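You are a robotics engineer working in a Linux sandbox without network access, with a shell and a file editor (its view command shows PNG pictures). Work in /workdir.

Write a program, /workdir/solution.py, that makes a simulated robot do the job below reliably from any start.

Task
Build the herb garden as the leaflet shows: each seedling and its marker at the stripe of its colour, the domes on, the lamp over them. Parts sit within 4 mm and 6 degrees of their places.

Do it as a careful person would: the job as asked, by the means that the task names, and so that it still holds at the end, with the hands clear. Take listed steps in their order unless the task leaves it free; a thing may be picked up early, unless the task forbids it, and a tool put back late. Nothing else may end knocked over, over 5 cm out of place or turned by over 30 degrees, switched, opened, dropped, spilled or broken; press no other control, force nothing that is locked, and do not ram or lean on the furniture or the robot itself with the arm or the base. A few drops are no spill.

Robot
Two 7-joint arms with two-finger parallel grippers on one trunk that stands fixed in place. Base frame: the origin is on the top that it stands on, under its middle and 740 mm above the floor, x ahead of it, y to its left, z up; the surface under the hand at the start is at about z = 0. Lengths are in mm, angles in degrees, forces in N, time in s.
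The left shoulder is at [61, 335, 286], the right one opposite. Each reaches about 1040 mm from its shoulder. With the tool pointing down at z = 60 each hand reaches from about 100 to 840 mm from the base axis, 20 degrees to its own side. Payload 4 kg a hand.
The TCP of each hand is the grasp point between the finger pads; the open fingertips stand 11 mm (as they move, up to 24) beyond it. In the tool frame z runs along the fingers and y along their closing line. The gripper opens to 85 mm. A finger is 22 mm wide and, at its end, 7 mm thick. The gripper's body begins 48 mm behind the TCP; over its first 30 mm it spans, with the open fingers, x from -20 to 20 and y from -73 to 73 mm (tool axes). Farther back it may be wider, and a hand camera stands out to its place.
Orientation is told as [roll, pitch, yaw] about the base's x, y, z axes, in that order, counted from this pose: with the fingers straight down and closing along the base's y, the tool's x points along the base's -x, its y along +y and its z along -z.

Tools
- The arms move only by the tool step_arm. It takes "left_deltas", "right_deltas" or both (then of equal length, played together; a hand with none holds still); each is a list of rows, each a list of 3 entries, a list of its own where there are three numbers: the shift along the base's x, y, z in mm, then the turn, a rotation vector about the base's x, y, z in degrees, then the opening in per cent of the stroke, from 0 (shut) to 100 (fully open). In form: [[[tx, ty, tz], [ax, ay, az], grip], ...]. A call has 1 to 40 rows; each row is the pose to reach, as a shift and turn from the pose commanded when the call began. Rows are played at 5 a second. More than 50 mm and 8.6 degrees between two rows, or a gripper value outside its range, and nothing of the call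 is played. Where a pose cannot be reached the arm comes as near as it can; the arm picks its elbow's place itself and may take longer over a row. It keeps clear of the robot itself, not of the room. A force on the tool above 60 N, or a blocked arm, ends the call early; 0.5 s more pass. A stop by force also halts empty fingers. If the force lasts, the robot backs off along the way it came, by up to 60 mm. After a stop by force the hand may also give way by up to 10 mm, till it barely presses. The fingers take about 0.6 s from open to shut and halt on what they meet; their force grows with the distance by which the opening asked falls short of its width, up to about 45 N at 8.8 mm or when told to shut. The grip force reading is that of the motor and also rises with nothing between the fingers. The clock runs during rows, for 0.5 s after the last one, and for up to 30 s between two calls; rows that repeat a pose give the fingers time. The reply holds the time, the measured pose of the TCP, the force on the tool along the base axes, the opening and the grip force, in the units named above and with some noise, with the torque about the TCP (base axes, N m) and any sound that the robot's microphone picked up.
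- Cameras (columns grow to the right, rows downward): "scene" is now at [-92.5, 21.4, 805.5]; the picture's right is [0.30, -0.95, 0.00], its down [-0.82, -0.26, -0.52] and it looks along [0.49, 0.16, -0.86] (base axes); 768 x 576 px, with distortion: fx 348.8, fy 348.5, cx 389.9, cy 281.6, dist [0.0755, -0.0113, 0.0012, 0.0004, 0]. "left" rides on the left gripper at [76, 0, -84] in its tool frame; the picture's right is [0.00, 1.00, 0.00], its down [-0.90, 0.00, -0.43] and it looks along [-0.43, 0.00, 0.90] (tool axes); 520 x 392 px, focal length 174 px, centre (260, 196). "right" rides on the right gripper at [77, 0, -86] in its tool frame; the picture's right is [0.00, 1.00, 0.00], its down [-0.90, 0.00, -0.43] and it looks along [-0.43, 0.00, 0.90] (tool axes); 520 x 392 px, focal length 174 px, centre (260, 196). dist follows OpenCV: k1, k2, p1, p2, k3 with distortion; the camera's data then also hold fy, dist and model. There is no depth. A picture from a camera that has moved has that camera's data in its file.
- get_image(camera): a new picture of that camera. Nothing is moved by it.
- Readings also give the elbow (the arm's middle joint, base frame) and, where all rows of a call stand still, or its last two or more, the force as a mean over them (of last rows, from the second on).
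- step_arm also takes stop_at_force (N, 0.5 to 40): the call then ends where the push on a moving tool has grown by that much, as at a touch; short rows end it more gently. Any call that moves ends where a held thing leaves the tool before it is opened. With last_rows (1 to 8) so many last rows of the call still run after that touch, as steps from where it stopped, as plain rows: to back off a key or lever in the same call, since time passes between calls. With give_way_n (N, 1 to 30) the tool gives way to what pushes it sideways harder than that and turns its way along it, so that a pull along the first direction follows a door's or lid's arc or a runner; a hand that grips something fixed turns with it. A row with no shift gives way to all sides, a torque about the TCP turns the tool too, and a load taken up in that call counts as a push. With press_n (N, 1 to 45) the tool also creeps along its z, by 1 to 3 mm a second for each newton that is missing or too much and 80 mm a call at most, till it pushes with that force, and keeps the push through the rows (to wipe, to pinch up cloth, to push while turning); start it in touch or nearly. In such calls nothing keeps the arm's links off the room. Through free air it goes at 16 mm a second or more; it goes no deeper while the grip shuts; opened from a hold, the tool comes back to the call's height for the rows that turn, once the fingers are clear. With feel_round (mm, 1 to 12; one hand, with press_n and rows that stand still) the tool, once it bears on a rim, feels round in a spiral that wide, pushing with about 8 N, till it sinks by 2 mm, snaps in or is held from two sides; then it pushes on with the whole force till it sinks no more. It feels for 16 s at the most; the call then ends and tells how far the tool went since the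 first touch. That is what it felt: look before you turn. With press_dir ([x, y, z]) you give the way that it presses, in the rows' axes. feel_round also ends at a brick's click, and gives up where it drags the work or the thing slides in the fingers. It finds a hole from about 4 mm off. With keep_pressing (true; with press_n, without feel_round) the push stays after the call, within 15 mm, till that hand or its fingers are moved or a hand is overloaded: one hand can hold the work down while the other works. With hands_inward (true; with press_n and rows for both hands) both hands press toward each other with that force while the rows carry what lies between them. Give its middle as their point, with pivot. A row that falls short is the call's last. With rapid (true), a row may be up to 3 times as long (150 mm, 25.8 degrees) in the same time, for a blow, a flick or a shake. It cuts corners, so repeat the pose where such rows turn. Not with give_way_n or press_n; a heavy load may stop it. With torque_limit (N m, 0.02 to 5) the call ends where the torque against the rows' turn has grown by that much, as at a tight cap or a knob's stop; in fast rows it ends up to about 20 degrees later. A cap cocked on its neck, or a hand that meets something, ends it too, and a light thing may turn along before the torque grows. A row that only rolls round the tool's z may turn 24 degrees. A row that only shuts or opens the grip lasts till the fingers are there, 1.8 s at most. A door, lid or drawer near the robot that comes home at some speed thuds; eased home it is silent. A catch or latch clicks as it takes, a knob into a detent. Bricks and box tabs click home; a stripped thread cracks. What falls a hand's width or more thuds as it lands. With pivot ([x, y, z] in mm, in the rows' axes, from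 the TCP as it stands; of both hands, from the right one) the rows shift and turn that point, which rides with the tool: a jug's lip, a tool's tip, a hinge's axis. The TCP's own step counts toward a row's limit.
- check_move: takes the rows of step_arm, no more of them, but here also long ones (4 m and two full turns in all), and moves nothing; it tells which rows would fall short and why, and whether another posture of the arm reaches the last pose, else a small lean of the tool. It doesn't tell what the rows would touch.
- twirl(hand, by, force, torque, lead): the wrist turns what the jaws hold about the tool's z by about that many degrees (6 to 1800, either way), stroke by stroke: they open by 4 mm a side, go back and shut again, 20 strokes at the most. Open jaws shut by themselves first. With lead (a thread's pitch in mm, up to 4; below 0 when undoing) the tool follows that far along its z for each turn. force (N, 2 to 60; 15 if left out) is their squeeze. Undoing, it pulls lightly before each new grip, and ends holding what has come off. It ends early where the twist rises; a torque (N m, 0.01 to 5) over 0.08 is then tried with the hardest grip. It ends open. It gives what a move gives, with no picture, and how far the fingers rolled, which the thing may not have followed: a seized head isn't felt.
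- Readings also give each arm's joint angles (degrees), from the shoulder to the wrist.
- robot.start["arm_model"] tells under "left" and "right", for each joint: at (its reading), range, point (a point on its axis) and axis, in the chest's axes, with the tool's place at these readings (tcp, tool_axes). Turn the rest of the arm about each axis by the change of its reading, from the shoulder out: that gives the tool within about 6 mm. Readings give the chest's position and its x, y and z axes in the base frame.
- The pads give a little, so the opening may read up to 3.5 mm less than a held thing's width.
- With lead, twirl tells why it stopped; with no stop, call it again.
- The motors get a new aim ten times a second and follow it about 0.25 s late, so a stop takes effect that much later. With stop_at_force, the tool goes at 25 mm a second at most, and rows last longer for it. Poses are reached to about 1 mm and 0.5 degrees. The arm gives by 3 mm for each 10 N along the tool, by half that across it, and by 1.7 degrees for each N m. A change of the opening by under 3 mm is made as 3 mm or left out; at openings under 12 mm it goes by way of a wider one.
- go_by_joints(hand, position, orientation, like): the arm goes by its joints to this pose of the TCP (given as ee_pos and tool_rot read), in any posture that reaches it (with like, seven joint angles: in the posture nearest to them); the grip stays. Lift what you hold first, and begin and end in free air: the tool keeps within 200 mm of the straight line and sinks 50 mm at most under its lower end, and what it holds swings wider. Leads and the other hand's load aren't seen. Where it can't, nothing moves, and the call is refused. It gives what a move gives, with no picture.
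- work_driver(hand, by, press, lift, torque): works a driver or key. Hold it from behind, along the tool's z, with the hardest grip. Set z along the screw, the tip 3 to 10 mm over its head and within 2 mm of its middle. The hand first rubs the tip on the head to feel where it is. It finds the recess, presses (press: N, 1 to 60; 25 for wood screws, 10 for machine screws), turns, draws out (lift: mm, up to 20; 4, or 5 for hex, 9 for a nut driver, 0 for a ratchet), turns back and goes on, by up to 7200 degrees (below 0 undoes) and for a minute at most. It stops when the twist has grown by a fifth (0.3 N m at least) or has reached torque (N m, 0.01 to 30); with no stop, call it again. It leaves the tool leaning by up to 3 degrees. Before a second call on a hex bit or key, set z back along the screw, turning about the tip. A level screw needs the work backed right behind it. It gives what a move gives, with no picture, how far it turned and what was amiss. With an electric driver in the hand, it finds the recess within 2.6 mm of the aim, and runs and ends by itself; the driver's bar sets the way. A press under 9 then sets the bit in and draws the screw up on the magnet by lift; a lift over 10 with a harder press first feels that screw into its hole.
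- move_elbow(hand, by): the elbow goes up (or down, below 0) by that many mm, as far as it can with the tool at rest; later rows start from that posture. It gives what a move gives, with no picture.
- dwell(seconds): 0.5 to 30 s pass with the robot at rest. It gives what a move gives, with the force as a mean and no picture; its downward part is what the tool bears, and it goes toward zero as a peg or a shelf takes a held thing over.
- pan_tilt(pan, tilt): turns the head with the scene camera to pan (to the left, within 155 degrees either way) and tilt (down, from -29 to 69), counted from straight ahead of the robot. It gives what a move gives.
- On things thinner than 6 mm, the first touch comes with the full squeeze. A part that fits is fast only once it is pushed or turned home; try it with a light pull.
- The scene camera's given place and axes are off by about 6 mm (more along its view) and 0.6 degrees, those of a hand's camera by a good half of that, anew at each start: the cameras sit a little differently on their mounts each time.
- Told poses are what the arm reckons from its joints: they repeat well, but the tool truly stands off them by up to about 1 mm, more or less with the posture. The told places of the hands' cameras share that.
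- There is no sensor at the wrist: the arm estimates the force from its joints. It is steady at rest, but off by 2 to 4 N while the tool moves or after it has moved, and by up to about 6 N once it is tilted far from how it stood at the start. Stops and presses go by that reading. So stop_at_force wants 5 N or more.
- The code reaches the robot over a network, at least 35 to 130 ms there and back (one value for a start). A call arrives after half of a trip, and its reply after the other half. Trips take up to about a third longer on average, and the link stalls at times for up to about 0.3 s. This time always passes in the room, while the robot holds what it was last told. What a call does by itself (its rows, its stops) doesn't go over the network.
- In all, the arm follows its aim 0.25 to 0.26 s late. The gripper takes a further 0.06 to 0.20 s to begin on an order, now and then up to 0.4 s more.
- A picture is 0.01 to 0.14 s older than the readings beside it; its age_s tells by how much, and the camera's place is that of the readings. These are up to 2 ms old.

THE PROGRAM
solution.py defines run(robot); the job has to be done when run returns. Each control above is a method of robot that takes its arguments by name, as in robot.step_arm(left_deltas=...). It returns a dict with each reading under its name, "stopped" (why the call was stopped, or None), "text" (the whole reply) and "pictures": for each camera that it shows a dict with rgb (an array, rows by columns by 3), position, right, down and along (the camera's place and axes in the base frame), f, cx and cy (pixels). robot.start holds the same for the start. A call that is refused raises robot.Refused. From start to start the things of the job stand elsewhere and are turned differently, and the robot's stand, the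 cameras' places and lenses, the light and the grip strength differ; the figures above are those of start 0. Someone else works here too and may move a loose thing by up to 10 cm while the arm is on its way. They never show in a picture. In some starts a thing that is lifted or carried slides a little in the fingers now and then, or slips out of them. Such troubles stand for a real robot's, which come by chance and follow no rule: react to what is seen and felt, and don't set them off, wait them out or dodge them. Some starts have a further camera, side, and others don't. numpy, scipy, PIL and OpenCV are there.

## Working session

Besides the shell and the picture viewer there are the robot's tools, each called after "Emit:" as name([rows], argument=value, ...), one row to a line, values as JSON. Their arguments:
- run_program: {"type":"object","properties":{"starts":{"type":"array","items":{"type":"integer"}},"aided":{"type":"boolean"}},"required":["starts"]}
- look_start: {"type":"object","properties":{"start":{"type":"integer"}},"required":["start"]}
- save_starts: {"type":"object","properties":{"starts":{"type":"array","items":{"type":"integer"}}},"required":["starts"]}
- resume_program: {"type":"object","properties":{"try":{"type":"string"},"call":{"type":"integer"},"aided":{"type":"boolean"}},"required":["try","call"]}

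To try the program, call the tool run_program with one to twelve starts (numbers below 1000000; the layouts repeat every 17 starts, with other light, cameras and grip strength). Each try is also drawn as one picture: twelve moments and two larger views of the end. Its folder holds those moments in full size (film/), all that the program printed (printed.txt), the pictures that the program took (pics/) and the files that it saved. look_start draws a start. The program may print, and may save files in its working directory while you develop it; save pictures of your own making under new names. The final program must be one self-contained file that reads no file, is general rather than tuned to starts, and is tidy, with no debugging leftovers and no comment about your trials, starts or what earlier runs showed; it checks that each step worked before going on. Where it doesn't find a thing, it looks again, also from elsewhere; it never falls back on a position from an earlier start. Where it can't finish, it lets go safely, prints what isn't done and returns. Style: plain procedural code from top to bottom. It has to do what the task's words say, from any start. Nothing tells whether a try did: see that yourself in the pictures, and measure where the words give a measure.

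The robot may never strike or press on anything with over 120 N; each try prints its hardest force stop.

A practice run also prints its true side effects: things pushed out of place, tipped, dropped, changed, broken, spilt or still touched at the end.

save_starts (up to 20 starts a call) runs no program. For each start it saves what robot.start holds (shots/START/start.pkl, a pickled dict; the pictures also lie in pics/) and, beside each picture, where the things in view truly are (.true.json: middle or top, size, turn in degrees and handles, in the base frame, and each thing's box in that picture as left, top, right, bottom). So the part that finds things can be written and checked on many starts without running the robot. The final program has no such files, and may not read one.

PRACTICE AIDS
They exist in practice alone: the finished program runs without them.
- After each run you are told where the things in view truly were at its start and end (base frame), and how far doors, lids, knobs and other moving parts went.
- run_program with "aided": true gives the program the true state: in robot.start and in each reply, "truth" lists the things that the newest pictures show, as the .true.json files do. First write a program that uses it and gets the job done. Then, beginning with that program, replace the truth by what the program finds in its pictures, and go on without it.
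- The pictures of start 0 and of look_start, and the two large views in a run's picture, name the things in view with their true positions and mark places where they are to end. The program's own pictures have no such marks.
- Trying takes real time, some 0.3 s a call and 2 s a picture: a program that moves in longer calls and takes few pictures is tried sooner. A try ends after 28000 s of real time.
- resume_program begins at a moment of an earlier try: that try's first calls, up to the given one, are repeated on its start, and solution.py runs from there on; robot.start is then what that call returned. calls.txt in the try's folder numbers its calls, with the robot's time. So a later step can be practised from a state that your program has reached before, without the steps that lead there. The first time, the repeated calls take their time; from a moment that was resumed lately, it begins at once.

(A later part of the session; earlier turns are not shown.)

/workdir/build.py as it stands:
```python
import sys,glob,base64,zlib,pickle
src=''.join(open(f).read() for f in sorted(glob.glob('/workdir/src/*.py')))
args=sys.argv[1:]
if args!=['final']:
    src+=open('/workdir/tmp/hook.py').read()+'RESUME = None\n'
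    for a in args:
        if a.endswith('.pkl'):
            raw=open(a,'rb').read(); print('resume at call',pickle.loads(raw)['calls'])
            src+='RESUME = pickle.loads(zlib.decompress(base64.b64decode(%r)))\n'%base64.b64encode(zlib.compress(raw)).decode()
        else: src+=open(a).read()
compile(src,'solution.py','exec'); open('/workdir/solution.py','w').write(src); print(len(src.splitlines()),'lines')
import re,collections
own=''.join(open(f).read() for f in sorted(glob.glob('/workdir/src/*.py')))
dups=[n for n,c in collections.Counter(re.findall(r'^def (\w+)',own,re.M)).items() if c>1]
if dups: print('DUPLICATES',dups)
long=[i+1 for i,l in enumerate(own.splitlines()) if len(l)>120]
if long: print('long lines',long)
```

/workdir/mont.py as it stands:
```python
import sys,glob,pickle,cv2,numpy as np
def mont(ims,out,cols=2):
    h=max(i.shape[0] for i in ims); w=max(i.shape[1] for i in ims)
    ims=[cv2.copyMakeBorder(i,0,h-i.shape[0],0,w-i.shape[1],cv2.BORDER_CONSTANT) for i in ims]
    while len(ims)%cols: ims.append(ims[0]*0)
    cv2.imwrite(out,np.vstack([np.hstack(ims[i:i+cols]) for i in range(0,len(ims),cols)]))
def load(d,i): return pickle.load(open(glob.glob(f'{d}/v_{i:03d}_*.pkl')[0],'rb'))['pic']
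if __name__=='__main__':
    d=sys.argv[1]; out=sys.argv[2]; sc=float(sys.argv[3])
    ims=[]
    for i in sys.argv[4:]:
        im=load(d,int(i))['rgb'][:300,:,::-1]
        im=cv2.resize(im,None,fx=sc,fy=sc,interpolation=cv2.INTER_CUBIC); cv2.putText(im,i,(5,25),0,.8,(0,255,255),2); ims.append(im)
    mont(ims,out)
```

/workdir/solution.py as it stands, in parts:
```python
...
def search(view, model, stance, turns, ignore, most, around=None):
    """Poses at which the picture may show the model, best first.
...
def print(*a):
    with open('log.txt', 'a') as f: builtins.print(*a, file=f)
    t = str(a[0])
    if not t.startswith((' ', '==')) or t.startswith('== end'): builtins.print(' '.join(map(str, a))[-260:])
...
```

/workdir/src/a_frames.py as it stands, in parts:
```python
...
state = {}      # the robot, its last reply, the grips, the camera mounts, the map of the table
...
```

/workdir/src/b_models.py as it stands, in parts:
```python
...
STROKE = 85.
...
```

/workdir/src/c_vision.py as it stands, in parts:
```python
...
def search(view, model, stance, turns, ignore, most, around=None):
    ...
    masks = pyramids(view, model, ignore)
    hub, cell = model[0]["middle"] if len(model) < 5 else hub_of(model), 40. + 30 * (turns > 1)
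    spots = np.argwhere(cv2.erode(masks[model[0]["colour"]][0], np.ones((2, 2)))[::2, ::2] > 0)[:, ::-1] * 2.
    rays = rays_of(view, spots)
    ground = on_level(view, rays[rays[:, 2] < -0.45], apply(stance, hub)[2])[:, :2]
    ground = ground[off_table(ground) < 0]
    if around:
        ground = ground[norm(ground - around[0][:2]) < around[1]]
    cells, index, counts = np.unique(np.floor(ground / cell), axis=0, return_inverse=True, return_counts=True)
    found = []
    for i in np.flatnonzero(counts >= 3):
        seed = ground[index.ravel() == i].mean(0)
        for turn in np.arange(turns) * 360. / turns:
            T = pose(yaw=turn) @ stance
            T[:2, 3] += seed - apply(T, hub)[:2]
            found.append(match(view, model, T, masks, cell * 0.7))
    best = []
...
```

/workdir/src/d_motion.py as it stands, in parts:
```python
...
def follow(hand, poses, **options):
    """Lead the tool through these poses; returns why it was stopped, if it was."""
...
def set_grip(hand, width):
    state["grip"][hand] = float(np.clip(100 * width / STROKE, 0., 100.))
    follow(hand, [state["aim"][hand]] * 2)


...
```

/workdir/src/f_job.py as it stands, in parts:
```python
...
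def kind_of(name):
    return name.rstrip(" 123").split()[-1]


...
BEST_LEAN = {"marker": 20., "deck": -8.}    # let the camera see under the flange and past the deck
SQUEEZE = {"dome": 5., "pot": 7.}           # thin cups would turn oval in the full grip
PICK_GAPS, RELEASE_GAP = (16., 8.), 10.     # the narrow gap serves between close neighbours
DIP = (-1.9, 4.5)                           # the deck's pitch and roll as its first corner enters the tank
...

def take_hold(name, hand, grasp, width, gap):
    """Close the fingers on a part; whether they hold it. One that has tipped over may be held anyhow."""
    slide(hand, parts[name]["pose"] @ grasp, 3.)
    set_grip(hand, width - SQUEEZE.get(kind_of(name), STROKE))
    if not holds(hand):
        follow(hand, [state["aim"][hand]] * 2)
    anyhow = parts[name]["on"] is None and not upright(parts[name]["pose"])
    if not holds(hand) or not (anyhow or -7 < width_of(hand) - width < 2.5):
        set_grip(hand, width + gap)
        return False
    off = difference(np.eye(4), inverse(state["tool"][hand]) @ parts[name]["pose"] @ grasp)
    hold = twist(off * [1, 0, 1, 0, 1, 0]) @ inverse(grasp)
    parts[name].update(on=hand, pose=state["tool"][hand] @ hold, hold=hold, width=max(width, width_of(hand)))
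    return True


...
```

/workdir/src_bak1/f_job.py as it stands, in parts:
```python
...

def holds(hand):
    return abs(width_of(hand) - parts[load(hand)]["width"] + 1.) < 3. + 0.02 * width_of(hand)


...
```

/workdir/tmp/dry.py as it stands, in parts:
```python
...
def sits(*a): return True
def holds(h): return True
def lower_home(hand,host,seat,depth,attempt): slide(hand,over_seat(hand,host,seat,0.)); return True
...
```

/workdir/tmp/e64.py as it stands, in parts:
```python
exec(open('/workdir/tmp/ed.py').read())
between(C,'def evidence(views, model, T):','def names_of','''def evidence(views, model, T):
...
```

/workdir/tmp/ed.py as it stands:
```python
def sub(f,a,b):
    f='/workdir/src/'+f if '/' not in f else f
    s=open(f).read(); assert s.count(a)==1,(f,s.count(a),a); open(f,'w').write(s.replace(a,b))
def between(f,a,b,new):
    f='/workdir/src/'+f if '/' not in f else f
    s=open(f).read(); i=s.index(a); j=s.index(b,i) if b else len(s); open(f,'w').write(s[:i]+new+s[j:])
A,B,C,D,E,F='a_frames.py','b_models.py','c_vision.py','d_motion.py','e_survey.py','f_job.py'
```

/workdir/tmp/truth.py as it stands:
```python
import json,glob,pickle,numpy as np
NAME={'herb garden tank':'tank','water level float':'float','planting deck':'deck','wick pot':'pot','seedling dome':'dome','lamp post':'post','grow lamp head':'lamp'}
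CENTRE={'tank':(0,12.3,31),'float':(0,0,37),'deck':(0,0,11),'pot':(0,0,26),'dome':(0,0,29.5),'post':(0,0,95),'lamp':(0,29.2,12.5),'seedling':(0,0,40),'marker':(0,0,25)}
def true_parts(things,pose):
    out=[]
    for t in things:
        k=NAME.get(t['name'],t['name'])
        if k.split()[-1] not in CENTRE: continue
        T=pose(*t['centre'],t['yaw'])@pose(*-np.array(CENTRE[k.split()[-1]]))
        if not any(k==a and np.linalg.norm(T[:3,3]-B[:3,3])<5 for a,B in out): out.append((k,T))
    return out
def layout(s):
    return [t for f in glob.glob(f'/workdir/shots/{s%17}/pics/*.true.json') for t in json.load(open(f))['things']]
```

```bash
cd /workdir; cat > tmp/e65.py <<'E'
exec(open('/workdir/tmp/ed.py').read())
sub(F,'''SQUEEZE = {"dome": 5., "pot": 7.}           # thin cups would turn oval in the full grip
''','''SQUEEZE = {"dome": (3.6, 4.6, 5.6), "pot": (7.,)}   # thin cups would turn oval in the full grip
SAFE_GRIP = 3.5                             # the least force that carries a thin cup
''')
sub(F,'''def take_hold(name, hand, grasp, width, gap):''','''def shut_on(hand, name, width):
    """Shut the fingers on a part; on a thin cup, harder each time until the grip is just safe."""
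    for number, squeeze in enumerate(SQUEEZE.get(kind_of(name), [STROKE])):
        if number:
            set_grip(hand, width + 3)
        set_grip(hand, width - squeeze)
        if not holds(hand, SAFE_GRIP):
            follow(hand, [state["aim"][hand]] * 2)
        if holds(hand, SAFE_GRIP):
            return


def take_hold(name, hand, grasp, width, gap):''')
sub(F,'''    set_grip(hand, width - SQUEEZE.get(kind_of(name), STROKE))
    if not holds(hand):
        follow(hand, [state["aim"][hand]] * 2)
''','''    shut_on(hand, name, width)
''')
sub(D,'''def holds(hand):
    return state["reply"][hand + "_gripper_force"] > 1.3 and''','''def holds(hand, force=1.3):
    return state["reply"][hand + "_gripper_force"] > force and''')
E
python3 tmp/e65.py; sed -i 's/^def holds(h): return True/def holds(h,f=0): return True/' tmp/dry.py; grep -n "SQUEEZE\|SAFE_GRIP" src/*.py; sed -n '/^LEANS/,/^PATIENCE/p' src/f_job.py; python3 build.py
```

```text
src/f_job.py:220:    narrowing = (width_of(hand) + 0.7) / part["width"] if kind_of(name) in SQUEEZE else 1.
src/f_job.py:265:SQUEEZE = {"dome": (3.6, 4.6, 5.6), "pot": (7.,)}   # thin cups would turn oval in the full grip
src/f_job.py:266:SAFE_GRIP = 3.5                             # the least force that carries a thin cup
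src/f_job.py:552:    for number, squeeze in enumerate(SQUEEZE.get(kind_of(name), [STROKE])):
src/f_job.py:556:        if not holds(hand, SAFE_GRIP):
src/f_job.py:558:        if holds(hand, SAFE_GRIP):
LEANS = (0., 15., -15., 30., -30., 37., -37., 45., -45., 52., -52., 60.)
BEST_LEAN = {"marker": 20., "deck": -8.}    # let the camera see under the flange and past the deck
SQUEEZE = {"dome": (3.6, 4.6, 5.6), "pot": (7.,)}   # thin cups would turn oval in the full grip
SAFE_GRIP = 3.5                             # the least force that carries a thin cup
PICK_GAPS, RELEASE_GAP = (16., 8.), 10.     # the narrow gap serves between close neighbours
DIP = (-1.9, 4.5)                           # the deck's pitch and roll as its first corner enters the tank
STANDOFF = 90.                              # from how far a hand comes in when a part changes hands
DETOUR = 12.                                # the cost of setting a part down on its way
PATIENCE = 60.                              # seconds of thought about the stopovers toward one place
2296 lines
```

```bash
cd /workdir; cat > tmp/e66.py <<'E'
exec(open('/workdir/tmp/ed.py').read())
sub(F,'''SQUEEZE = {"dome": (3.6, 4.6, 5.6), "pot": (7.,)}   # thin cups would turn oval in the full grip
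SAFE_GRIP = 3.5                             # the least force that carries a thin cup
''','''SAFE_GRIP = 3.5                             # the least force that carries a thin cup
''')
sub(F,'''LEANS = (0., 15.,''','''# How far the fingers shut beyond the width of a thin cup, which would turn oval in the full grip.
SQUEEZE = {"dome": (3.6, 4.6, 5.6), "pot": (7.,)}
LEANS = (0., 15.,''')
E
python3 tmp/e66.py; python3 build.py final; python3 - <<'E'
import ast,re,collections
s=open('/workdir/solution.py').read(); t=ast.parse(s)
names=collections.Counter(n.id for n in ast.walk(t) if isinstance(n,ast.Name) and isinstance(n.ctx,ast.Load))
top=[]
for n in t.body:
    if isinstance(n,ast.FunctionDef): top.append(n.name)
    if isinstance(n,ast.Assign): top+=[x.id for tg in n.targets for x in ast.walk(tg) if isinstance(x,ast.Name)]
    if isinstance(n,(ast.Import,ast.ImportFrom)): top+=[a.asname or a.name for a in n.names]
print('unused top:',[n for n in top if not names[n]])
for f in ast.walk(t):
    if isinstance(f,ast.FunctionDef):
        loads={n.id for n in ast.walk(f) if isinstance(n,ast.Name) and isinstance(n.ctx,ast.Load)}
        st={n.id for n in ast.walk(f) if isinstance(n,ast.Name) and isinstance(n.ctx,ast.Store)}|{a.arg for a in f.args.args}
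        u=st-loads-{'_'}
        if u: print(f.name,u)
print([l for l in s.splitlines() if re.search(r'\b(open\(|pickle|truth|debug|TODO|trial|earlier run)',l)])
E
```

```text
2204 lines
unused top: ['run']
search {'cells'}
[]
```

```bash
cd /workdir; sed -i 's/    cells, index, counts = np.unique/    _, index, counts = np.unique/' src/c_vision.py; python3 build.py final; rm -rf src_bak7; cp -r src src_bak7
```

```text
2204 lines
```

Emit:
run_program(starts=[233,234,235,236,237,239,240,242,243,244,245,255])

```text
start 233: the program ran to its end; ended at 741 s after 468 calls; force stops 0; side effects: none; picture: runs/033_start233/film.png
truly, at the start (base frame, mm): herb garden tank middle [337.0, 203.0, 31.0], turned -85.0 degrees; water level float middle [174.0, 228.0, 37.0], turned 156.0 degrees; planting deck middle [229.0, 565.0, 11.0], turned 22.0 degrees; wick pot middle [106.0, 55.0, 26.0], turned 151.0 degrees; basil seedling middle [275.0, -113.0, 40.0], turned -151.0 degrees; basil marker middle [508.0, 380.0, 33.0], turned -79.0 degrees; seedling dome middle [501.0, 29.0, 30.0], turned -56.0 degrees; wick pot middle [359.0, -271.0, 26.0], turned -91.0 degrees; thyme seedling middle [405.0, -94.0, 40.0], turned 138.0 degrees; thyme marker middle [487.0, 482.0, 33.0], turned -79.0 degrees; seedling dome middle [522.0, -65.0, 30.0], turned 114.0 degrees; wick pot middle [252.0, -270.0, 26.0], turned 22.0 degrees; chives seedling middle [349.0, 8.0, 40.0], turned -107.0 degrees; chives marker middle [497.0, 431.0, 33.0], turned -79.0 degrees; seedling dome middle [532.0, -245.0, 30.0], turned 167.0 degrees; lamp post middle [477.0, 531.0, 101.0], turned -79.0 degrees
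truly, at the end (base frame, mm): herb garden tank middle [337.0, 203.0, 31.0], turned -85.0 degrees; water level float middle [372.0, 88.0, 45.0], turned 127.0 degrees; planting deck middle [325.0, 203.0, 63.0], turned -85.0 degrees; wick pot middle [343.0, 124.0, 46.0], turned 117.0 degrees; basil seedling middle [331.0, 284.0, 64.0], turned -94.0 degrees; basil marker middle [277.0, 279.0, 61.0], turned -85.0 degrees; seedling dome middle [338.0, 204.0, 91.0], turned -40.0 degrees; wick pot middle [338.0, 204.0, 46.0], turned -44.0 degrees; thyme seedling middle [337.0, 205.0, 64.0], turned 162.0 degrees; thyme marker middle [284.0, 199.0, 61.0], turned -86.0 degrees; seedling dome middle [332.0, 283.0, 91.0], turned 150.0 degrees; wick pot middle [331.0, 283.0, 46.0], turned 17.0 degrees; chives seedling middle [344.0, 125.0, 64.0], turned -101.0 degrees; chives marker middle [290.0, 120.0, 61.0], turned -86.0 degrees; seedling dome middle [343.0, 124.0, 91.0], turned -147.0 degrees; lamp post middle [398.0, 208.0, 115.0], turned -85.0 degrees
The herb garden is built.

start 234: the program ran to its end; ended at 667 s after 407 calls; force stops 0; side effects: none; picture: runs/033_start234/film.png
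truly, at the start (base frame, mm): herb garden tank middle [296.0, 95.0, 31.0], turned -96.0 degrees; water level float middle [613.0, 478.0, 37.0], turned 8.0 degrees; planting deck middle [296.0, 477.0, 11.0], turned -113.0 degrees; wick pot middle [153.0, -240.0, 26.0], turned 14.0 degrees; basil seedling middle [335.0, -211.0, 40.0], turned 84.0 degrees; basil marker middle [480.0, 292.0, 33.0], turned -84.0 degrees; seedling dome middle [463.0, -121.0, 30.0], turned 73.0 degrees; wick pot middle [314.0, -123.0, 26.0], turned -56.0 degrees; thyme seedling middle [424.0, -265.0, 40.0], turned -67.0 degrees; thyme marker middle [469.0, 395.0, 33.0], turned -84.0 degrees; seedling dome middle [570.0, -249.0, 30.0], turned -82.0 degrees; wick pot middle [518.0, -403.0, 26.0], turned 24.0 degrees; chives seedling middle [489.0, -42.0, 40.0], turned 69.0 degrees; chives marker middle [475.0, 344.0, 33.0], turned -84.0 degrees; seedling dome middle [345.0, -398.0, 30.0], turned -139.0 degrees; lamp post middle [464.0, 445.0, 101.0], turned -84.0 degrees
truly, at the end (base frame, mm): herb garden tank middle [296.0, 95.0, 31.0], turned -96.0 degrees; water level float middle [306.0, -25.0, 45.0], turned -62.0 degrees; planting deck middle [284.0, 98.0, 63.0], turned -97.0 degrees; wick pot middle [296.0, 96.0, 46.0], turned 18.0 degrees; basil seedling middle [306.0, 176.0, 64.0], turned 131.0 degrees; basil marker middle [251.0, 182.0, 61.0], turned -96.0 degrees; seedling dome middle [305.0, 174.0, 91.0], turned 84.0 degrees; wick pot middle [305.0, 175.0, 46.0], turned -34.0 degrees; thyme seedling middle [296.0, 97.0, 64.0], turned -19.0 degrees; thyme marker middle [242.0, 102.0, 61.0], turned -97.0 degrees; seedling dome middle [286.0, 17.0, 91.0], turned -35.0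 degrees; wick pot middle [286.0, 17.0, 46.0], turned 96.0 degrees; chives seedling middle [286.0, 16.0, 64.0], turned 87.0 degrees; chives marker middle [233.0, 23.0, 61.0], turned -96.0 degrees; seedling dome middle [296.0, 97.0, 91.0], turned -89.0 degrees; lamp post middle [356.0, 88.0, 115.0], turned -96.0 degrees
The herb garden is built.

start 235: the program ran to its end; ended at 682 s after 411 calls; force stops 0; side effects: none; picture: runs/033_start235/film.png
truly, at the start (base frame, mm): herb garden tank middle [291.0, -133.0, 31.0], turned -89.0 degrees; water level float middle [86.0, 178.0, 37.0], turned -119.0 degrees; planting deck middle [263.0, 180.0, 11.0], turned -89.0 degrees; wick pot middle [99.0, -41.0, 26.0], turned 24.0 degrees; basil seedling middle [237.0, -380.0, 40.0], turned -12.0 degrees; basil marker middle [405.0, 168.0, 33.0], turned -105.0 degrees; seedling dome middle [424.0, -274.0, 30.0], turned 106.0 degrees; wick pot middle [627.0, -463.0, 26.0], turned -158.0 degrees; thyme seedling middle [308.0, -419.0, 40.0], turned -145.0 degrees; thyme marker middle [432.0, 268.0, 33.0], turned -105.0 degrees; seedling dome middle [456.0, -376.0, 30.0], turned -83.0 degrees; wick pot middle [78.0, -185.0, 26.0], turned -78.0 degrees; chives seedling middle [320.0, -347.0, 40.0], turned 131.0 degrees; chives marker middle [418.0, 218.0, 33.0], turned -105.0 degrees; seedling dome middle [372.0, -562.0, 30.0], turned 39.0 degrees; lamp post middle [445.0, 317.0, 101.0], turned -105.0 degrees
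truly, at the end (base frame, mm): herb garden tank middle [291.0, -133.0, 31.0], turned -89.0 degrees; water level float middle [318.0, -251.0, 45.0], turned -177.0 degrees; planting deck middle [279.0, -132.0, 63.0], turned -89.0 degrees; wick pot middle [292.0, -211.0, 46.0], turned -5.0 degrees; basil seedling middle [290.0, -52.0, 64.0], turned 60.0 degrees; basil marker middle [236.0, -52.0, 61.0], turned -89.0 degrees; seedling dome middle [291.0, -132.0, 91.0], turned 130.0 degrees; wick pot middle [292.0, -131.0, 46.0], turned -45.0 degrees; thyme seedling middle [291.0, -132.0, 64.0], turned -90.0 degrees; thyme marker middle [238.0, -132.0, 61.0], turned -89.0 degrees; seedling dome middle [291.0, -52.0, 91.0], turned -22.0 degrees; wick pot middle [290.0, -52.0, 46.0], turned -44.0 degrees; chives seedling middle [292.0, -212.0, 64.0], turned 169.0 degrees; chives marker middle [238.0, -212.0, 61.0], turned -89.0 degrees; seedling dome middle [293.0, -212.0, 91.0], turned 102.0 degrees; lamp post middle [352.0, -132.0, 115.0], turned -179.0 degrees
The herb garden is built.

start 236: the program ran to its end; ended at 730 s after 439 calls; force stops 0; side effects: none; picture: runs/033_start236/film.png
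truly, at the start (base frame, mm): herb garden tank middle [308.0, 84.0, 31.0], turned -93.0 degrees; water level float middle [556.0, 310.0, 37.0], turned -122.0 degrees; planting deck middle [204.0, 404.0, 11.0], turned 82.0 degrees; wick pot middle [165.0, -383.0, 26.0], turned 33.0 degrees; basil seedling middle [243.0, -223.0, 40.0], turned 17.0 degrees; basil marker middle [402.0, 332.0, 33.0], turned -105.0 degrees; seedling dome middle [513.0, -76.0, 30.0], turned -69.0 degrees; wick pot middle [96.0, -16.0, 26.0], turned 171.0 degrees; thyme seedling middle [337.0, -270.0, 40.0], turned 137.0 degrees; thyme marker middle [428.0, 433.0, 33.0], turned -105.0 degrees; seedling dome middle [353.0, -154.0, 30.0], turned 38.0 degrees; wick pot middle [351.0, -371.0, 26.0], turned 161.0 degrees; chives seedling middle [433.0, -54.0, 40.0], turned -85.0 degrees; chives marker middle [415.0, 382.0, 33.0], turned -105.0 degrees; seedling dome middle [481.0, -276.0, 30.0], turned -14.0 degrees; lamp post middle [440.0, 481.0, 101.0], turned -105.0 degrees
truly, at the end (base frame, mm): herb garden tank middle [308.0, 85.0, 31.0], turned -93.0 degrees; water level float middle [327.0, -34.0, 45.0], turned -171.0 degrees; planting deck middle [297.0, 87.0, 63.0], turned -93.0 degrees; wick pot middle [310.0, 87.0, 46.0], turned 20.0 degrees; basil seedling middle [313.0, 166.0, 64.0], turned 58.0 degrees; basil marker middle [259.0, 169.0, 61.0], turned -93.0 degrees; seedling dome middle [313.0, 166.0, 91.0], turned -62.0 degrees; wick pot middle [306.0, 7.0, 46.0], turned 143.0 degrees; thyme seedling middle [309.0, 86.0, 64.0], turned -166.0 degrees; thyme marker middle [256.0, 88.0, 61.0], turned -93.0 degrees; seedling dome middle [309.0, 87.0, 91.0], turned 70.0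 degrees; wick pot middle [313.0, 166.0, 46.0], turned -131.0 degrees; chives seedling middle [306.0, 5.0, 64.0], turned -62.0 degrees; chives marker middle [252.0, 9.0, 61.0], turned -93.0 degrees; seedling dome middle [305.0, 7.0, 91.0], turned 35.0 degrees; lamp post middle [369.0, 82.0, 115.0], turned 177.0 degrees
deck: it has slipped out of the fingers
The herb garden is built.

start 237: the program ran to its end; ended at 741 s after 426 calls; force stops 0; side effects: none; picture: runs/033_start237/film.png
truly, at the start (base frame, mm): herb garden tank middle [290.0, -194.0, 31.0], turned -80.0 degrees; water level float middle [531.0, 8.0, 37.0], turned 80.0 degrees; planting deck middle [211.0, 118.0, 11.0], turned -45.0 degrees; wick pot middle [248.0, -436.0, 26.0], turned 5.0 degrees; basil seedling middle [341.0, -515.0, 40.0], turned -31.0 degrees; basil marker middle [452.0, 72.0, 33.0], turned -89.0 degrees; seedling dome middle [535.0, -374.0, 30.0], turned -99.0 degrees; wick pot middle [598.0, -509.0, 26.0], turned -147.0 degrees; thyme seedling middle [497.0, -612.0, 40.0], turned -77.0 degrees; thyme marker middle [450.0, 176.0, 33.0], turned -89.0 degrees; seedling dome middle [482.0, -539.0, 30.0], turned -92.0 degrees; chives seedling middle [446.0, -383.0, 40.0], turned 107.0 degrees; chives marker middle [451.0, 124.0, 33.0], turned -89.0 degrees; seedling dome middle [574.0, -682.0, 30.0], turned 97.0 degrees; lamp post middle [449.0, 226.0, 101.0], turned -89.0 degrees; grow lamp head middle [475.0, -134.0, 13.0], turned -92.0 degrees
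truly, at the end (base frame, mm): herb garden tank middle [290.0, -194.0, 31.0], turned -80.0 degrees; water level float middle [334.0, -305.0, 45.0], turned 52.0 degrees; planting deck middle [277.0, -195.0, 63.0], turned -80.0 degrees; wick pot middle [289.0, -193.0, 46.0], turned 64.0 degrees; basil seedling middle [275.0, -114.0, 64.0], turned 48.0 degrees; basil marker middle [221.0, -124.0, 61.0], turned 100.0 degrees; seedling dome middle [275.0, -114.0, 91.0], turned -55.0 degrees; wick pot middle [275.0, -114.0, 46.0], turned -80.0 degrees; thyme seedling middle [289.0, -193.0, 64.0], turned -14.0 degrees; thyme marker middle [236.0, -203.0, 61.0], turned 100.0 degrees; seedling dome middle [289.0, -193.0, 91.0], turned -40.0 degrees; wick pot middle [304.0, -273.0, 46.0], turned 20.0 degrees; chives seedling middle [303.0, -272.0, 64.0], turned 123.0 degrees; chives marker middle [250.0, -282.0, 61.0], turned -80.0 degrees; seedling dome middle [304.0, -272.0, 91.0], turned -144.0 degrees; lamp post middle [349.0, -183.0, 115.0], turned -170.0 degrees
The herb garden is not finished: not in place: dome 1

start 239: the program ran to its end; ended at 766 s after 438 calls; force stops 0; side effects: none; picture: runs/033_start239/film.png
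truly, at the start (base frame, mm): herb garden tank middle [264.0, -56.0, 31.0], turned -104.0 degrees; water level float middle [487.0, 355.0, 37.0], turned 94.0 degrees; planting deck middle [200.0, 274.0, 11.0], turned -96.0 degrees; wick pot middle [215.0, -367.0, 26.0], turned -67.0 degrees; basil seedling middle [285.0, -283.0, 40.0], turned -118.0 degrees; basil marker middle [353.0, 212.0, 33.0], turned -117.0 degrees; seedling dome middle [456.0, -214.0, 30.0], turned -97.0 degrees; wick pot middle [586.0, -346.0, 26.0], turned 109.0 degrees; thyme seedling middle [328.0, -396.0, 40.0], turned -28.0 degrees; thyme marker middle [401.0, 305.0, 33.0], turned -117.0 degrees; seedling dome middle [438.0, -328.0, 30.0], turned -83.0 degrees; wick pot middle [554.0, -464.0, 26.0], turned 124.0 degrees; chives seedling middle [353.0, -274.0, 40.0], turned -18.0 degrees; chives marker middle [377.0, 259.0, 33.0], turned -117.0 degrees; seedling dome middle [312.0, -522.0, 30.0], turned -121.0 degrees; lamp post middle [423.0, 349.0, 101.0], turned -117.0 degrees
truly, at the end (base frame, mm): herb garden tank middle [264.0, -56.0, 31.0], turned -104.0 degrees; water level float middle [257.0, -177.0, 45.0], turned -136.0 degrees; planting deck middle [251.0, -52.0, 63.0], turned -104.0 degrees; wick pot middle [282.0, 22.0, 46.0], turned -62.0 degrees; basil seedling middle [283.0, 23.0, 64.0], turned -89.0 degrees; basil marker middle [231.0, 36.0, 61.0], turned -104.0 degrees; seedling dome middle [263.0, -55.0, 91.0], turned -63.0 degrees; wick pot middle [263.0, -55.0, 46.0], turned -176.0 degrees; thyme seedling middle [263.0, -56.0, 64.0], turned 40.0 degrees; thyme marker middle [211.0, -42.0, 61.0], turned -104.0 degrees; seedling dome middle [282.0, 23.0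, 91.0], turned -22.0 degrees; wick pot middle [243.0, -132.0, 46.0], turned -177.0 degrees; chives seedling middle [243.0, -132.0, 64.0], turned 13.0 degrees; chives marker middle [190.0, -120.0, 61.0], turned -104.0 degrees; seedling dome middle [243.0, -133.0, 91.0], turned -38.0 degrees; lamp post middle [322.0, -71.0, 115.0], turned 166.0 degrees
The herb garden is built.

start 240: the program ran to its end; ended at 811 s after 474 calls; force stops 0; side effects: none; picture: runs/033_start240/film.png
truly, at the start (base frame, mm): herb garden tank middle [190.0, 157.0, 31.0], turned 169.0 degrees; water level float middle [313.0, 22.0, 37.0], turned -166.0 degrees; planting deck middle [144.0, 460.0, 11.0], turned 6.0 degrees; wick pot middle [202.0, -428.0, 26.0], turned -103.0 degrees; basil seedling middle [353.0, -194.0, 40.0], turned -103.0 degrees; basil marker middle [494.0, 345.0, 33.0], turned -118.0 degrees; seedling dome middle [365.0, -100.0, 30.0], turned -72.0 degrees; wick pot middle [216.0, -86.0, 26.0], turned 147.0 degrees; thyme seedling middle [194.0, -211.0, 40.0], turned -118.0 degrees; thyme marker middle [543.0, 436.0, 33.0], turned -118.0 degrees; seedling dome middle [551.0, -216.0, 30.0], turned -108.0 degrees; wick pot middle [516.0, -415.0, 26.0], turned 127.0 degrees; chives seedling middle [119.0, -2.0, 40.0], turned 159.0 degrees; chives marker middle [518.0, 390.0, 33.0], turned -118.0 degrees; seedling dome middle [425.0, -313.0, 30.0], turned 169.0 degrees; lamp post middle [567.0, 480.0, 101.0], turned -118.0 degrees
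truly, at the end (base frame, mm): herb garden tank middle [191.0, 157.0, 31.0], turned 168.0 degrees; water level float middle [71.0, 158.0, 45.0], turned -129.0 degrees; planting deck middle [194.0, 170.0, 63.0], turned 168.0 degrees; wick pot middle [113.0, 175.0, 46.0], turned -127.0 degrees; basil seedling middle [270.0, 144.0, 64.0], turned -57.0 degrees; basil marker middle [281.0, 195.0, 61.0], turned -11.0 degrees; seedling dome middle [192.0, 159.0, 91.0], turned -39.0 degrees; thyme seedling middle [192.0, 159.0, 64.0], turned 170.0 degrees; thyme marker middle [202.0, 212.0, 61.0], turned -11.0 degrees; seedling dome middle [113.0, 175.0, 91.0], turned -27.0 degrees; wick pot middle [192.0, 159.0, 46.0], turned -136.0 degrees; chives seedling middle [113.0, 175.0, 64.0], turned 162.0 degrees; chives marker middle [124.0, 227.0, 61.0], turned -11.0 degrees; seedling dome middle [270.0, 143.0, 91.0], turned -131.0 degrees; lamp post middle [179.0, 98.0, 115.0], turned 168.0 degrees; grow lamp head middle [186.0, 133.0, 200.0], turned 168.0 degrees
pot 3: it is not between the fingers
The herb garden is built.

start 242: the program ran to its end; ended at 688 s after 411 calls; force stops 0; side effects: none; picture: runs/033_start242/film.png
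truly, at the start (base frame, mm): herb garden tank middle [327.0, -23.0, 31.0], turned -90.0 degrees; water level float middle [159.0, 59.0, 37.0], turned -168.0 degrees; planting deck middle [301.0, 350.0, 11.0], turned 109.0 degrees; wick pot middle [184.0, -118.0, 26.0], turned -97.0 degrees; basil seedling middle [371.0, -363.0, 40.0], turned 142.0 degrees; basil marker middle [511.0, 150.0, 33.0], turned -88.0 degrees; seedling dome middle [490.0, -263.0, 30.0], turned -100.0 degrees; wick pot middle [270.0, -287.0, 26.0], turned -116.0 degrees; thyme seedling middle [287.0, -550.0, 40.0], turned 92.0 degrees; thyme marker middle [507.0, 254.0, 33.0], turned -88.0 degrees; seedling dome middle [651.0, -350.0, 30.0], turned 3.0 degrees; wick pot middle [306.0, -461.0, 26.0], turned 48.0 degrees; chives seedling middle [389.0, -211.0, 40.0], turned 180.0 degrees; chives marker middle [509.0, 202.0, 33.0], turned -88.0 degrees; seedling dome middle [594.0, -457.0, 30.0], turned -10.0 degrees; lamp post middle [505.0, 304.0, 101.0], turned -88.0 degrees
truly, at the end (base frame, mm): herb garden tank middle [327.0, -23.0, 31.0], turned -90.0 degrees; water level float middle [350.0, -141.0, 45.0], turned 155.0 degrees; planting deck middle [315.0, -22.0, 63.0], turned -90.0 degrees; wick pot middle [327.0, -22.0, 46.0], turned -79.0 degrees; basil seedling middle [327.0, 57.0, 64.0], turned -159.0 degrees; basil marker middle [273.0, 58.0, 61.0], turned -90.0 degrees; seedling dome middle [327.0, 59.0, 91.0], turned -53.0 degrees; wick pot middle [327.0, 58.0, 46.0], turned -85.0 degrees; thyme seedling middle [327.0, -22.0, 64.0], turned -172.0 degrees; thyme marker middle [273.0, -22.0, 61.0], turned -90.0 degrees; seedling dome middle [326.0, -101.0, 91.0],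 turned 43.0 degrees; wick pot middle [327.0, -102.0, 46.0], turned 112.0 degrees; chives seedling middle [326.0, -102.0, 64.0], turned -160.0 degrees; chives marker middle [273.0, -102.0, 61.0], turned -90.0 degrees; seedling dome middle [327.0, -21.0, 91.0], turned 55.0 degrees; lamp post middle [387.0, -23.0, 115.0], turned -90.0 degrees
The herb garden is built.

start 243: the program ran to its end; ended at 715 s after 420 calls; force stops 0; side effects: none; picture: runs/033_start243/film.png
truly, at the start (base frame, mm): herb garden tank middle [237.0, -30.0, 31.0], turned -82.0 degrees; water level float middle [-13.0, 177.0, 37.0], turned -41.0 degrees; planting deck middle [198.0, 281.0, 11.0], turned -92.0 degrees; wick pot middle [360.0, -471.0, 26.0], turned -127.0 degrees; basil seedling middle [211.0, -227.0, 40.0], turned -107.0 degrees; basil marker middle [313.0, 238.0, 33.0], turned -94.0 degrees; seedling dome middle [356.0, -232.0, 30.0], turned 110.0 degrees; wick pot middle [23.0, -427.0, 26.0], turned 83.0 degrees; thyme seedling middle [259.0, -378.0, 40.0], turned 79.0 degrees; thyme marker middle [321.0, 342.0, 33.0], turned -94.0 degrees; seedling dome middle [348.0, -330.0, 30.0], turned -95.0 degrees; wick pot middle [50.0, -204.0, 26.0], turned -77.0 degrees; chives seedling middle [231.0, -310.0, 40.0], turned -53.0 degrees; chives marker middle [317.0, 290.0, 33.0], turned -94.0 degrees; seedling dome middle [472.0, -373.0, 30.0], turned 19.0 degrees; lamp post middle [324.0, 392.0, 101.0], turned -94.0 degrees
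truly, at the end (base frame, mm): herb garden tank middle [237.0, -30.0, 31.0], turned -82.0 degrees; water level float middle [277.0, -143.0, 45.0], turned -79.0 degrees; planting deck middle [224.0, -31.0, 63.0], turned -82.0 degrees; wick pot middle [236.0, -29.0, 46.0], turned -39.0 degrees; basil seedling middle [225.0, 50.0, 64.0], turned -88.0 degrees; basil marker middle [171.0, 42.0, 61.0], turned -82.0 degrees; seedling dome middle [225.0, 50.0, 91.0], turned 160.0 degrees; wick pot middle [247.0, -109.0, 46.0], turned 117.0 degrees; thyme seedling middle [236.0, -29.0, 64.0], turned 127.0 degrees; thyme marker middle [183.0, -38.0, 61.0], turned -82.0 degrees; seedling dome middle [247.0, -109.0, 91.0], turned -56.0 degrees; wick pot middle [224.0, 50.0, 46.0], turned -151.0 degrees; chives seedling middle [248.0, -108.0, 64.0], turned -44.0 degrees; chives marker middle [194.0, -116.0, 61.0], turned -82.0 degrees; seedling dome middle [236.0, -29.0, 91.0], turned 92.0 degrees; lamp post middle [297.0, -21.0, 115.0], turned -172.0 degrees
The herb garden is built.

start 244: the program ran to its end; ended at 689 s after 409 calls; force stops 0; side effects: none; picture: runs/033_start244/film.png
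truly, at the start (base frame, mm): herb garden tank middle [345.0, -222.0, 31.0], turned -89.0 degrees; water level float middle [403.0, -13.0, 37.0], turned 151.0 degrees; planting deck middle [195.0, 86.0, 11.0], turned -105.0 degrees; wick pot middle [174.0, -367.0, 26.0], turned 75.0 degrees; basil seedling middle [206.0, -533.0, 40.0], turned 116.0 degrees; basil marker middle [503.0, 22.0, 33.0], turned -79.0 degrees; seedling dome middle [504.0, -332.0, 30.0], turned -100.0 degrees; wick pot middle [458.0, -541.0, 26.0], turned 153.0 degrees; thyme seedling middle [432.0, -652.0, 40.0], turned -64.0 degrees; thyme marker middle [482.0, 124.0, 33.0], turned -79.0 degrees; seedling dome middle [362.0, -524.0, 30.0], turned -71.0 degrees; wick pot middle [357.0, -653.0, 26.0], turned 9.0 degrees; chives seedling middle [344.0, -422.0, 40.0], turned -169.0 degrees; chives marker middle [492.0, 73.0, 33.0], turned -79.0 degrees; seedling dome middle [529.0, -682.0, 30.0], turned -153.0 degrees; lamp post middle [472.0, 173.0, 101.0], turned -79.0 degrees
truly, at the end (base frame, mm): herb garden tank middle [345.0, -222.0, 31.0], turned -89.0 degrees; water level float middle [370.0, -340.0, 45.0], turned 105.0 degrees; planting deck middle [332.0, -223.0, 63.0], turned -89.0 degrees; wick pot middle [344.0, -223.0, 46.0], turned 95.0 degrees; basil seedling middle [343.0, -143.0, 64.0], turned -153.0 degrees; basil marker middle [289.0, -145.0, 61.0], turned 91.0 degrees; seedling dome middle [343.0, -144.0, 91.0], turned -74.0 degrees; wick pot middle [344.0, -143.0, 46.0], turned -144.0 degrees; thyme seedling middle [345.0, -223.0, 64.0], turned 0.0 degrees; thyme marker middle [290.0, -224.0, 61.0], turned 90.0 degrees; seedling dome middle [345.0, -303.0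, 91.0], turned -29.0 degrees; wick pot middle [346.0, -303.0, 46.0], turned 60.0 degrees; chives seedling middle [346.0, -303.0, 64.0], turned -143.0 degrees; chives marker middle [292.0, -304.0, 61.0], turned 91.0 degrees; seedling dome middle [345.0, -223.0, 91.0], turned -98.0 degrees; lamp post middle [405.0, -221.0, 115.0], turned -89.0 degrees
The herb garden is built.

start 245: the program ran to its end; ended at 786 s after 462 calls; force stops 0; side effects: none; picture: runs/033_start245/film.png
truly, at the start (base frame, mm): herb garden tank middle [251.0, 202.0, 31.0], turned 64.0 degrees; water level float middle [654.0, 472.0, 37.0], turned 0.0 degrees; planting deck middle [206.0, 550.0, 11.0], turned 60.0 degrees; wick pot middle [144.0, -8.0, 26.0], turned 79.0 degrees; basil seedling middle [349.0, -119.0, 40.0], turned 116.0 degrees; basil marker middle [469.0, 461.0, 33.0], turned -94.0 degrees; seedling dome middle [483.0, -26.0, 30.0], turned -70.0 degrees; wick pot middle [115.0, -182.0, 26.0], turned -54.0 degrees; thyme seedling middle [312.0, -239.0, 40.0], turned 41.0 degrees; thyme marker middle [477.0, 565.0, 33.0], turned -94.0 degrees; seedling dome middle [442.0, -117.0, 30.0], turned -109.0 degrees; wick pot middle [213.0, -115.0, 26.0], turned 75.0 degrees; chives seedling middle [358.0, -30.0, 40.0], turned -106.0 degrees; chives marker middle [473.0, 513.0, 33.0], turned -94.0 degrees; seedling dome middle [548.0, -183.0, 30.0], turned 33.0 degrees; lamp post middle [481.0, 615.0, 101.0], turned -94.0 degrees
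truly, at the end (base frame, mm): herb garden tank middle [251.0, 201.0, 31.0], turned 64.0 degrees; water level float middle [282.0, 318.0, 45.0], turned -114.0 degrees; planting deck middle [261.0, 196.0, 63.0], turned 64.0 degrees; wick pot middle [216.0, 130.0, 46.0], turned 80.0 degrees; basil seedling middle [215.0, 129.0, 64.0], turned 151.0 degrees; basil marker middle [265.0, 106.0, 61.0], turned -116.0 degrees; seedling dome middle [252.0, 201.0, 91.0], turned 37.0 degrees; wick pot middle [286.0, 273.0, 46.0], turned -115.0 degrees; thyme seedling middle [251.0, 201.0, 64.0], turned 20.0 degrees; thyme marker middle [299.0, 177.0, 61.0], turned -116.0 degrees; seedling dome middle [216.0, 130.0, 91.0], turned -64.0 degrees; wick pot middle [251.0, 201.0, 46.0], turned -9.0 degrees; chives seedling middle [287.0, 273.0, 64.0], turned -82.0 degrees; chives marker middle [335.0, 249.0, 61.0], turned -116.0 degrees; seedling dome middle [286.0, 274.0, 91.0], turned 86.0 degrees; lamp post middle [197.0, 228.0, 115.0], turned -26.0 degrees
dome 2: it does not sit right
The herb garden is built.

start 255: the program ran to its end; ended at 736 s after 429 calls; force stops 0; side effects: none; picture: runs/033_start255/film.png
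truly, at the start (base frame, mm): herb garden tank middle [329.0, 195.0, 31.0], turned -85.0 degrees; water level float middle [375.0, 372.0, 37.0], turned 75.0 degrees; planting deck middle [162.0, 507.0, 11.0], turned 168.0 degrees; wick pot middle [335.0, -16.0, 26.0], turned -165.0 degrees; basil seedling middle [281.0, -123.0, 40.0], turned -97.0 degrees; basil marker middle [475.0, 458.0, 33.0], turned -99.0 degrees; seedling dome middle [500.0, 11.0, 30.0], turned 72.0 degrees; wick pot middle [154.0, -2.0, 26.0], turned -74.0 degrees; thyme seedling middle [372.0, -147.0, 40.0], turned -106.0 degrees; thyme marker middle [490.0, 561.0, 33.0], turned -99.0 degrees; seedling dome middle [464.0, -124.0, 30.0], turned 57.0 degrees; wick pot middle [310.0, -288.0, 26.0], turned 147.0 degrees; chives seedling middle [405.0, -19.0, 40.0], turned 175.0 degrees; chives marker middle [483.0, 510.0, 33.0], turned -99.0 degrees; seedling dome middle [575.0, -165.0, 30.0], turned 86.0 degrees; lamp post middle [498.0, 610.0, 101.0], turned -99.0 degrees
truly, at the end (base frame, mm): herb garden tank middle [329.0, 195.0, 31.0], turned -85.0 degrees; water level float middle [365.0, 79.0, 45.0], turned 21.0 degrees; planting deck middle [316.0, 195.0, 63.0], turned -85.0 degrees; wick pot middle [336.0, 116.0, 46.0], turned -144.0 degrees; basil seedling middle [322.0, 275.0, 64.0], turned -52.0 degrees; basil marker middle [267.0, 270.0, 61.0], turned -85.0 degrees; seedling dome middle [329.0, 195.0, 91.0], turned 85.0 degrees; wick pot middle [321.0, 274.0, 46.0], turned -10.0 degrees; thyme seedling middle [329.0, 195.0, 64.0], turned -81.0 degrees; thyme marker middle [274.0, 191.0, 61.0], turned -85.0 degrees; seedling dome middle [321.0, 275.0, 91.0], turned 92.0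 degrees; wick pot middle [328.0, 195.0, 46.0], turned 100.0 degrees; chives seedling middle [335.0, 116.0, 64.0], turned -170.0 degrees; chives marker middle [282.0, 111.0, 61.0], turned -85.0 degrees; seedling dome middle [335.0, 117.0, 91.0], turned 131.0 degrees; lamp post middle [389.0, 201.0, 115.0], turned -175.0 degrees
The herb garden is built.
```

```bash
cd /workdir; ls runs/033_start237/pics | tail -16 | tr '\n' ' '; cat tmp/t55.py; cat tmp/dev.py; for f in runs/032_start2{18,20,27,41}/log.txt; do echo $f; awk '/== inspect/{p=1} /== post|== lamp/{p=0} p' $f | grep "rec dome\|picture\|==" | cut -c1-90; done
```

```text
444_right.json 444_right.png 447_right.json 447_right.png 451_right.json 451_right.png 453_right.json 453_right.png 459_right.json 459_right.png 461_right.json 461_right.png 465_right.json 465_right.png 467_right.json 467_right.png exec(open('/workdir/tmp/dev.py').read())
import builtins
def print(*a): pass
run=sys.argv[1]
ns=sorted(int(f[-8:-4]) for f in glob.glob(run+'/v_*.pkl'))
c0=pickle.load(open(run+'/s_dome_1.pkl','rb'))['calls']-8
for n in ns:
    if n<c0: continue
    v=load_view(run,n)
    if carried(): continue
    for i,x in enumerate(STATIONS,1):
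        name=f'dome {i}'; before=dict(parts[name]); there=before['on']=='deck'
        parts[name].update(on='deck',pose=parts['deck']['pose']@pose(x,HOLE_Y,DOME_Z))
        f=recognise(v,name,IN_PLACE); d=norm(difference(parts[name]['pose'],f['pose']))
        cs=colour_share(v,parts[name]['model'],f['pose'],all_but(name)); sh=share_in_sight(v,parts[name]['model'],f['pose'],all_but(name))
        if f['count']>15: builtins.print(run[-3:],n,i,int(there),round(f['merit'],2),round(f['count']),round(d,1),round(cs,2),round(sh,2))
        parts[name].update(before)
import sys,glob,pickle,time; sys.path[:0]=['/workdir','/workdir/tmp']
exec(''.join(open(f).read() for f in sorted(glob.glob('/workdir/src/*.py'))))
exec(open('/workdir/tmp/hook.py').read()); RESUME=None; del print
from truth import *
from mont import mont
def overlay(view,sc=1.7,names=None):
    im=cv2.resize(view['image'][:,:,::-1].astype(np.uint8),None,fx=sc,fy=sc,interpolation=cv2.INTER_CUBIC)
    for n in (parts if names is None else names):
        p=parts[n]; P,_=visible_edges(view,p['model'],p['pose'],all_but(n))
        for u in project(view,apply(p['pose'],P)): cv2.circle(im,(int((u[0]+.5)*sc),int((u[1]+.5)*sc)),0 if sc<2.5 else 1,(0,255,0),-1)
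    return im
def load_view(run,n):
    d=pickle.load(open(f'{run}/v_{n:04d}.pkl','rb')); load_state(d); LOG['truth']=d['truth']
    return make_view(d['hand'],d['pic'],width_of(d['hand']))
runs/032_start218/log.txt
== inspect call 504
  #506 picture left
    rec dome 1 sp2.0 m0.80 s0.80 n55 d[0.2, -0.5, -0.4, 0.0, 0.2, -0.0]
    rec dome 2 sp2.0 m0.86 s0.86 n50 d[1.4, -1.2, -0.7, -1.0, -1.3, 0.0]
    rec dome 3 sp2.0 m0.81 s0.81 n55 d[-0.2, 0.4, 0.1, 1.1, 0.8, -0.0]
== inspect call 536
  #538 picture right
    rec dome 1 sp2.0 m0.91 s0.91 n22 d[0.2, -0.7, 0.1, -0.6, 0.5, -0.0]
== end t 885 wall 1638
runs/032_start220/log.txt
== inspect call 397
  #399 picture left
    rec dome 1 sp2.0 m0.83 s0.83 n55 d[-0.3, -0.4, -0.8, -0.0, 0.2, -0.0]
    rec dome 2 sp2.0 m1.00 s1.00 n54 d[-0.3, 0.4, -0.6, -0.1, 0.1, 0.0]
    rec dome 3 sp2.0 m0.94 s0.94 n46 d[0.6, -1.8, -0.4, -0.3, -0.5, -0.0]
== inspect call 427
  #429 picture right
== end t 721 wall 1343
runs/032_start227/log.txt
== inspect call 423
  #425 picture left
  #430 picture right
    rec dome 1 sp2.0 m0.81 s0.81 n52 d[0.3, -1.4, -0.5, -1.7, 1.0, 0.0]
    rec dome 2 sp2.0 m0.80 s0.80 n45 d[0.2, -0.1, -2.8, -0.5, 0.4, 0.0]
    rec dome 3 sp2.0 m0.80 s0.80 n49 d[0.1, 1.3, -0.9, 0.7, 0.8, 0.0]
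== inspect call 457
  #459 picture right
== end t 747 wall 1377
runs/032_start241/log.txt
== inspect call 384
  #387 picture left
    rec dome 1 sp2.0 m0.91 s0.91 n42 d[1.2, -0.4, -0.0, -0.1, -0.1, -0.0]
    rec dome 2 sp2.0 m0.85 s0.85 n51 d[2.0, 0.4, 0.1, -0.5, 0.1, 0.0]
    rec dome 3 sp2.0 m0.90 s0.90 n55 d[-0.3, -0.8, -0.3, -0.3, 0.5, 0.0]
== inspect call 416
  #418 picture right
    rec dome 3 sp2.0 m0.88 s0.88 n18 d[-1.4, 0.4, -0.1, -0.7, -0.6, 0.0]
== end t 677 wall 1280
```

```bash
cd /workdir; ls runs/033_start237/pics | grep png | sort | tail -6; python3 - <<'E'
import cv2,glob,sys
sys.path.insert(0,'/workdir')
from mont import mont
fs=sorted(glob.glob('/workdir/runs/033_start237/pics/*.png'))[-6:]
ims=[]
for f in fs:
    im=cv2.resize(cv2.imread(f)[60:300,110:410],None,fx=1.9,fy=1.9,interpolation=cv2.INTER_CUBIC); cv2.putText(im,f[-14:-4],(5,20),0,.7,(0,255,255),2); ims.append(im)
mont(ims,'/workdir/tmp/a.png',3)
E
tail -32 runs/033_start237/calls.txt | cut -c1-100
```

```text
451_right.png
453_right.png
459_right.png
461_right.png
465_right.png
467_right.png
395 696.2 s step_arm
396 696.4 s get_image
397 697.5 s step_arm
398 698.7 s step_arm
399 700.7 s step_arm
400 702.7 s step_arm
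401 704.6 s step_arm
402 704.7 s get_image
403 706.9 s step_arm
404 707.0 s get_image
405 709.1 s step_arm
406 709.9 s step_arm
407 710.9 s step_arm
408 711.1 s get_image
409 713.3 s step_arm
410 713.4 s get_image
411 715.4 s step_arm
412 716.5 s step_arm
413 719.7 s step_arm
414 720.9 s step_arm
415 722.9 s step_arm
416 723.1 s get_image
417 725.1 s step_arm
418 725.3 s get_image
419 728.3 s step_arm
420 730.8 s step_arm
421 733.2 s step_arm
422 733.3 s get_image
423 734.9 s step_arm
424 735.0 s get_image
425 738.0 s step_arm
426 740.6 s step_arm
```

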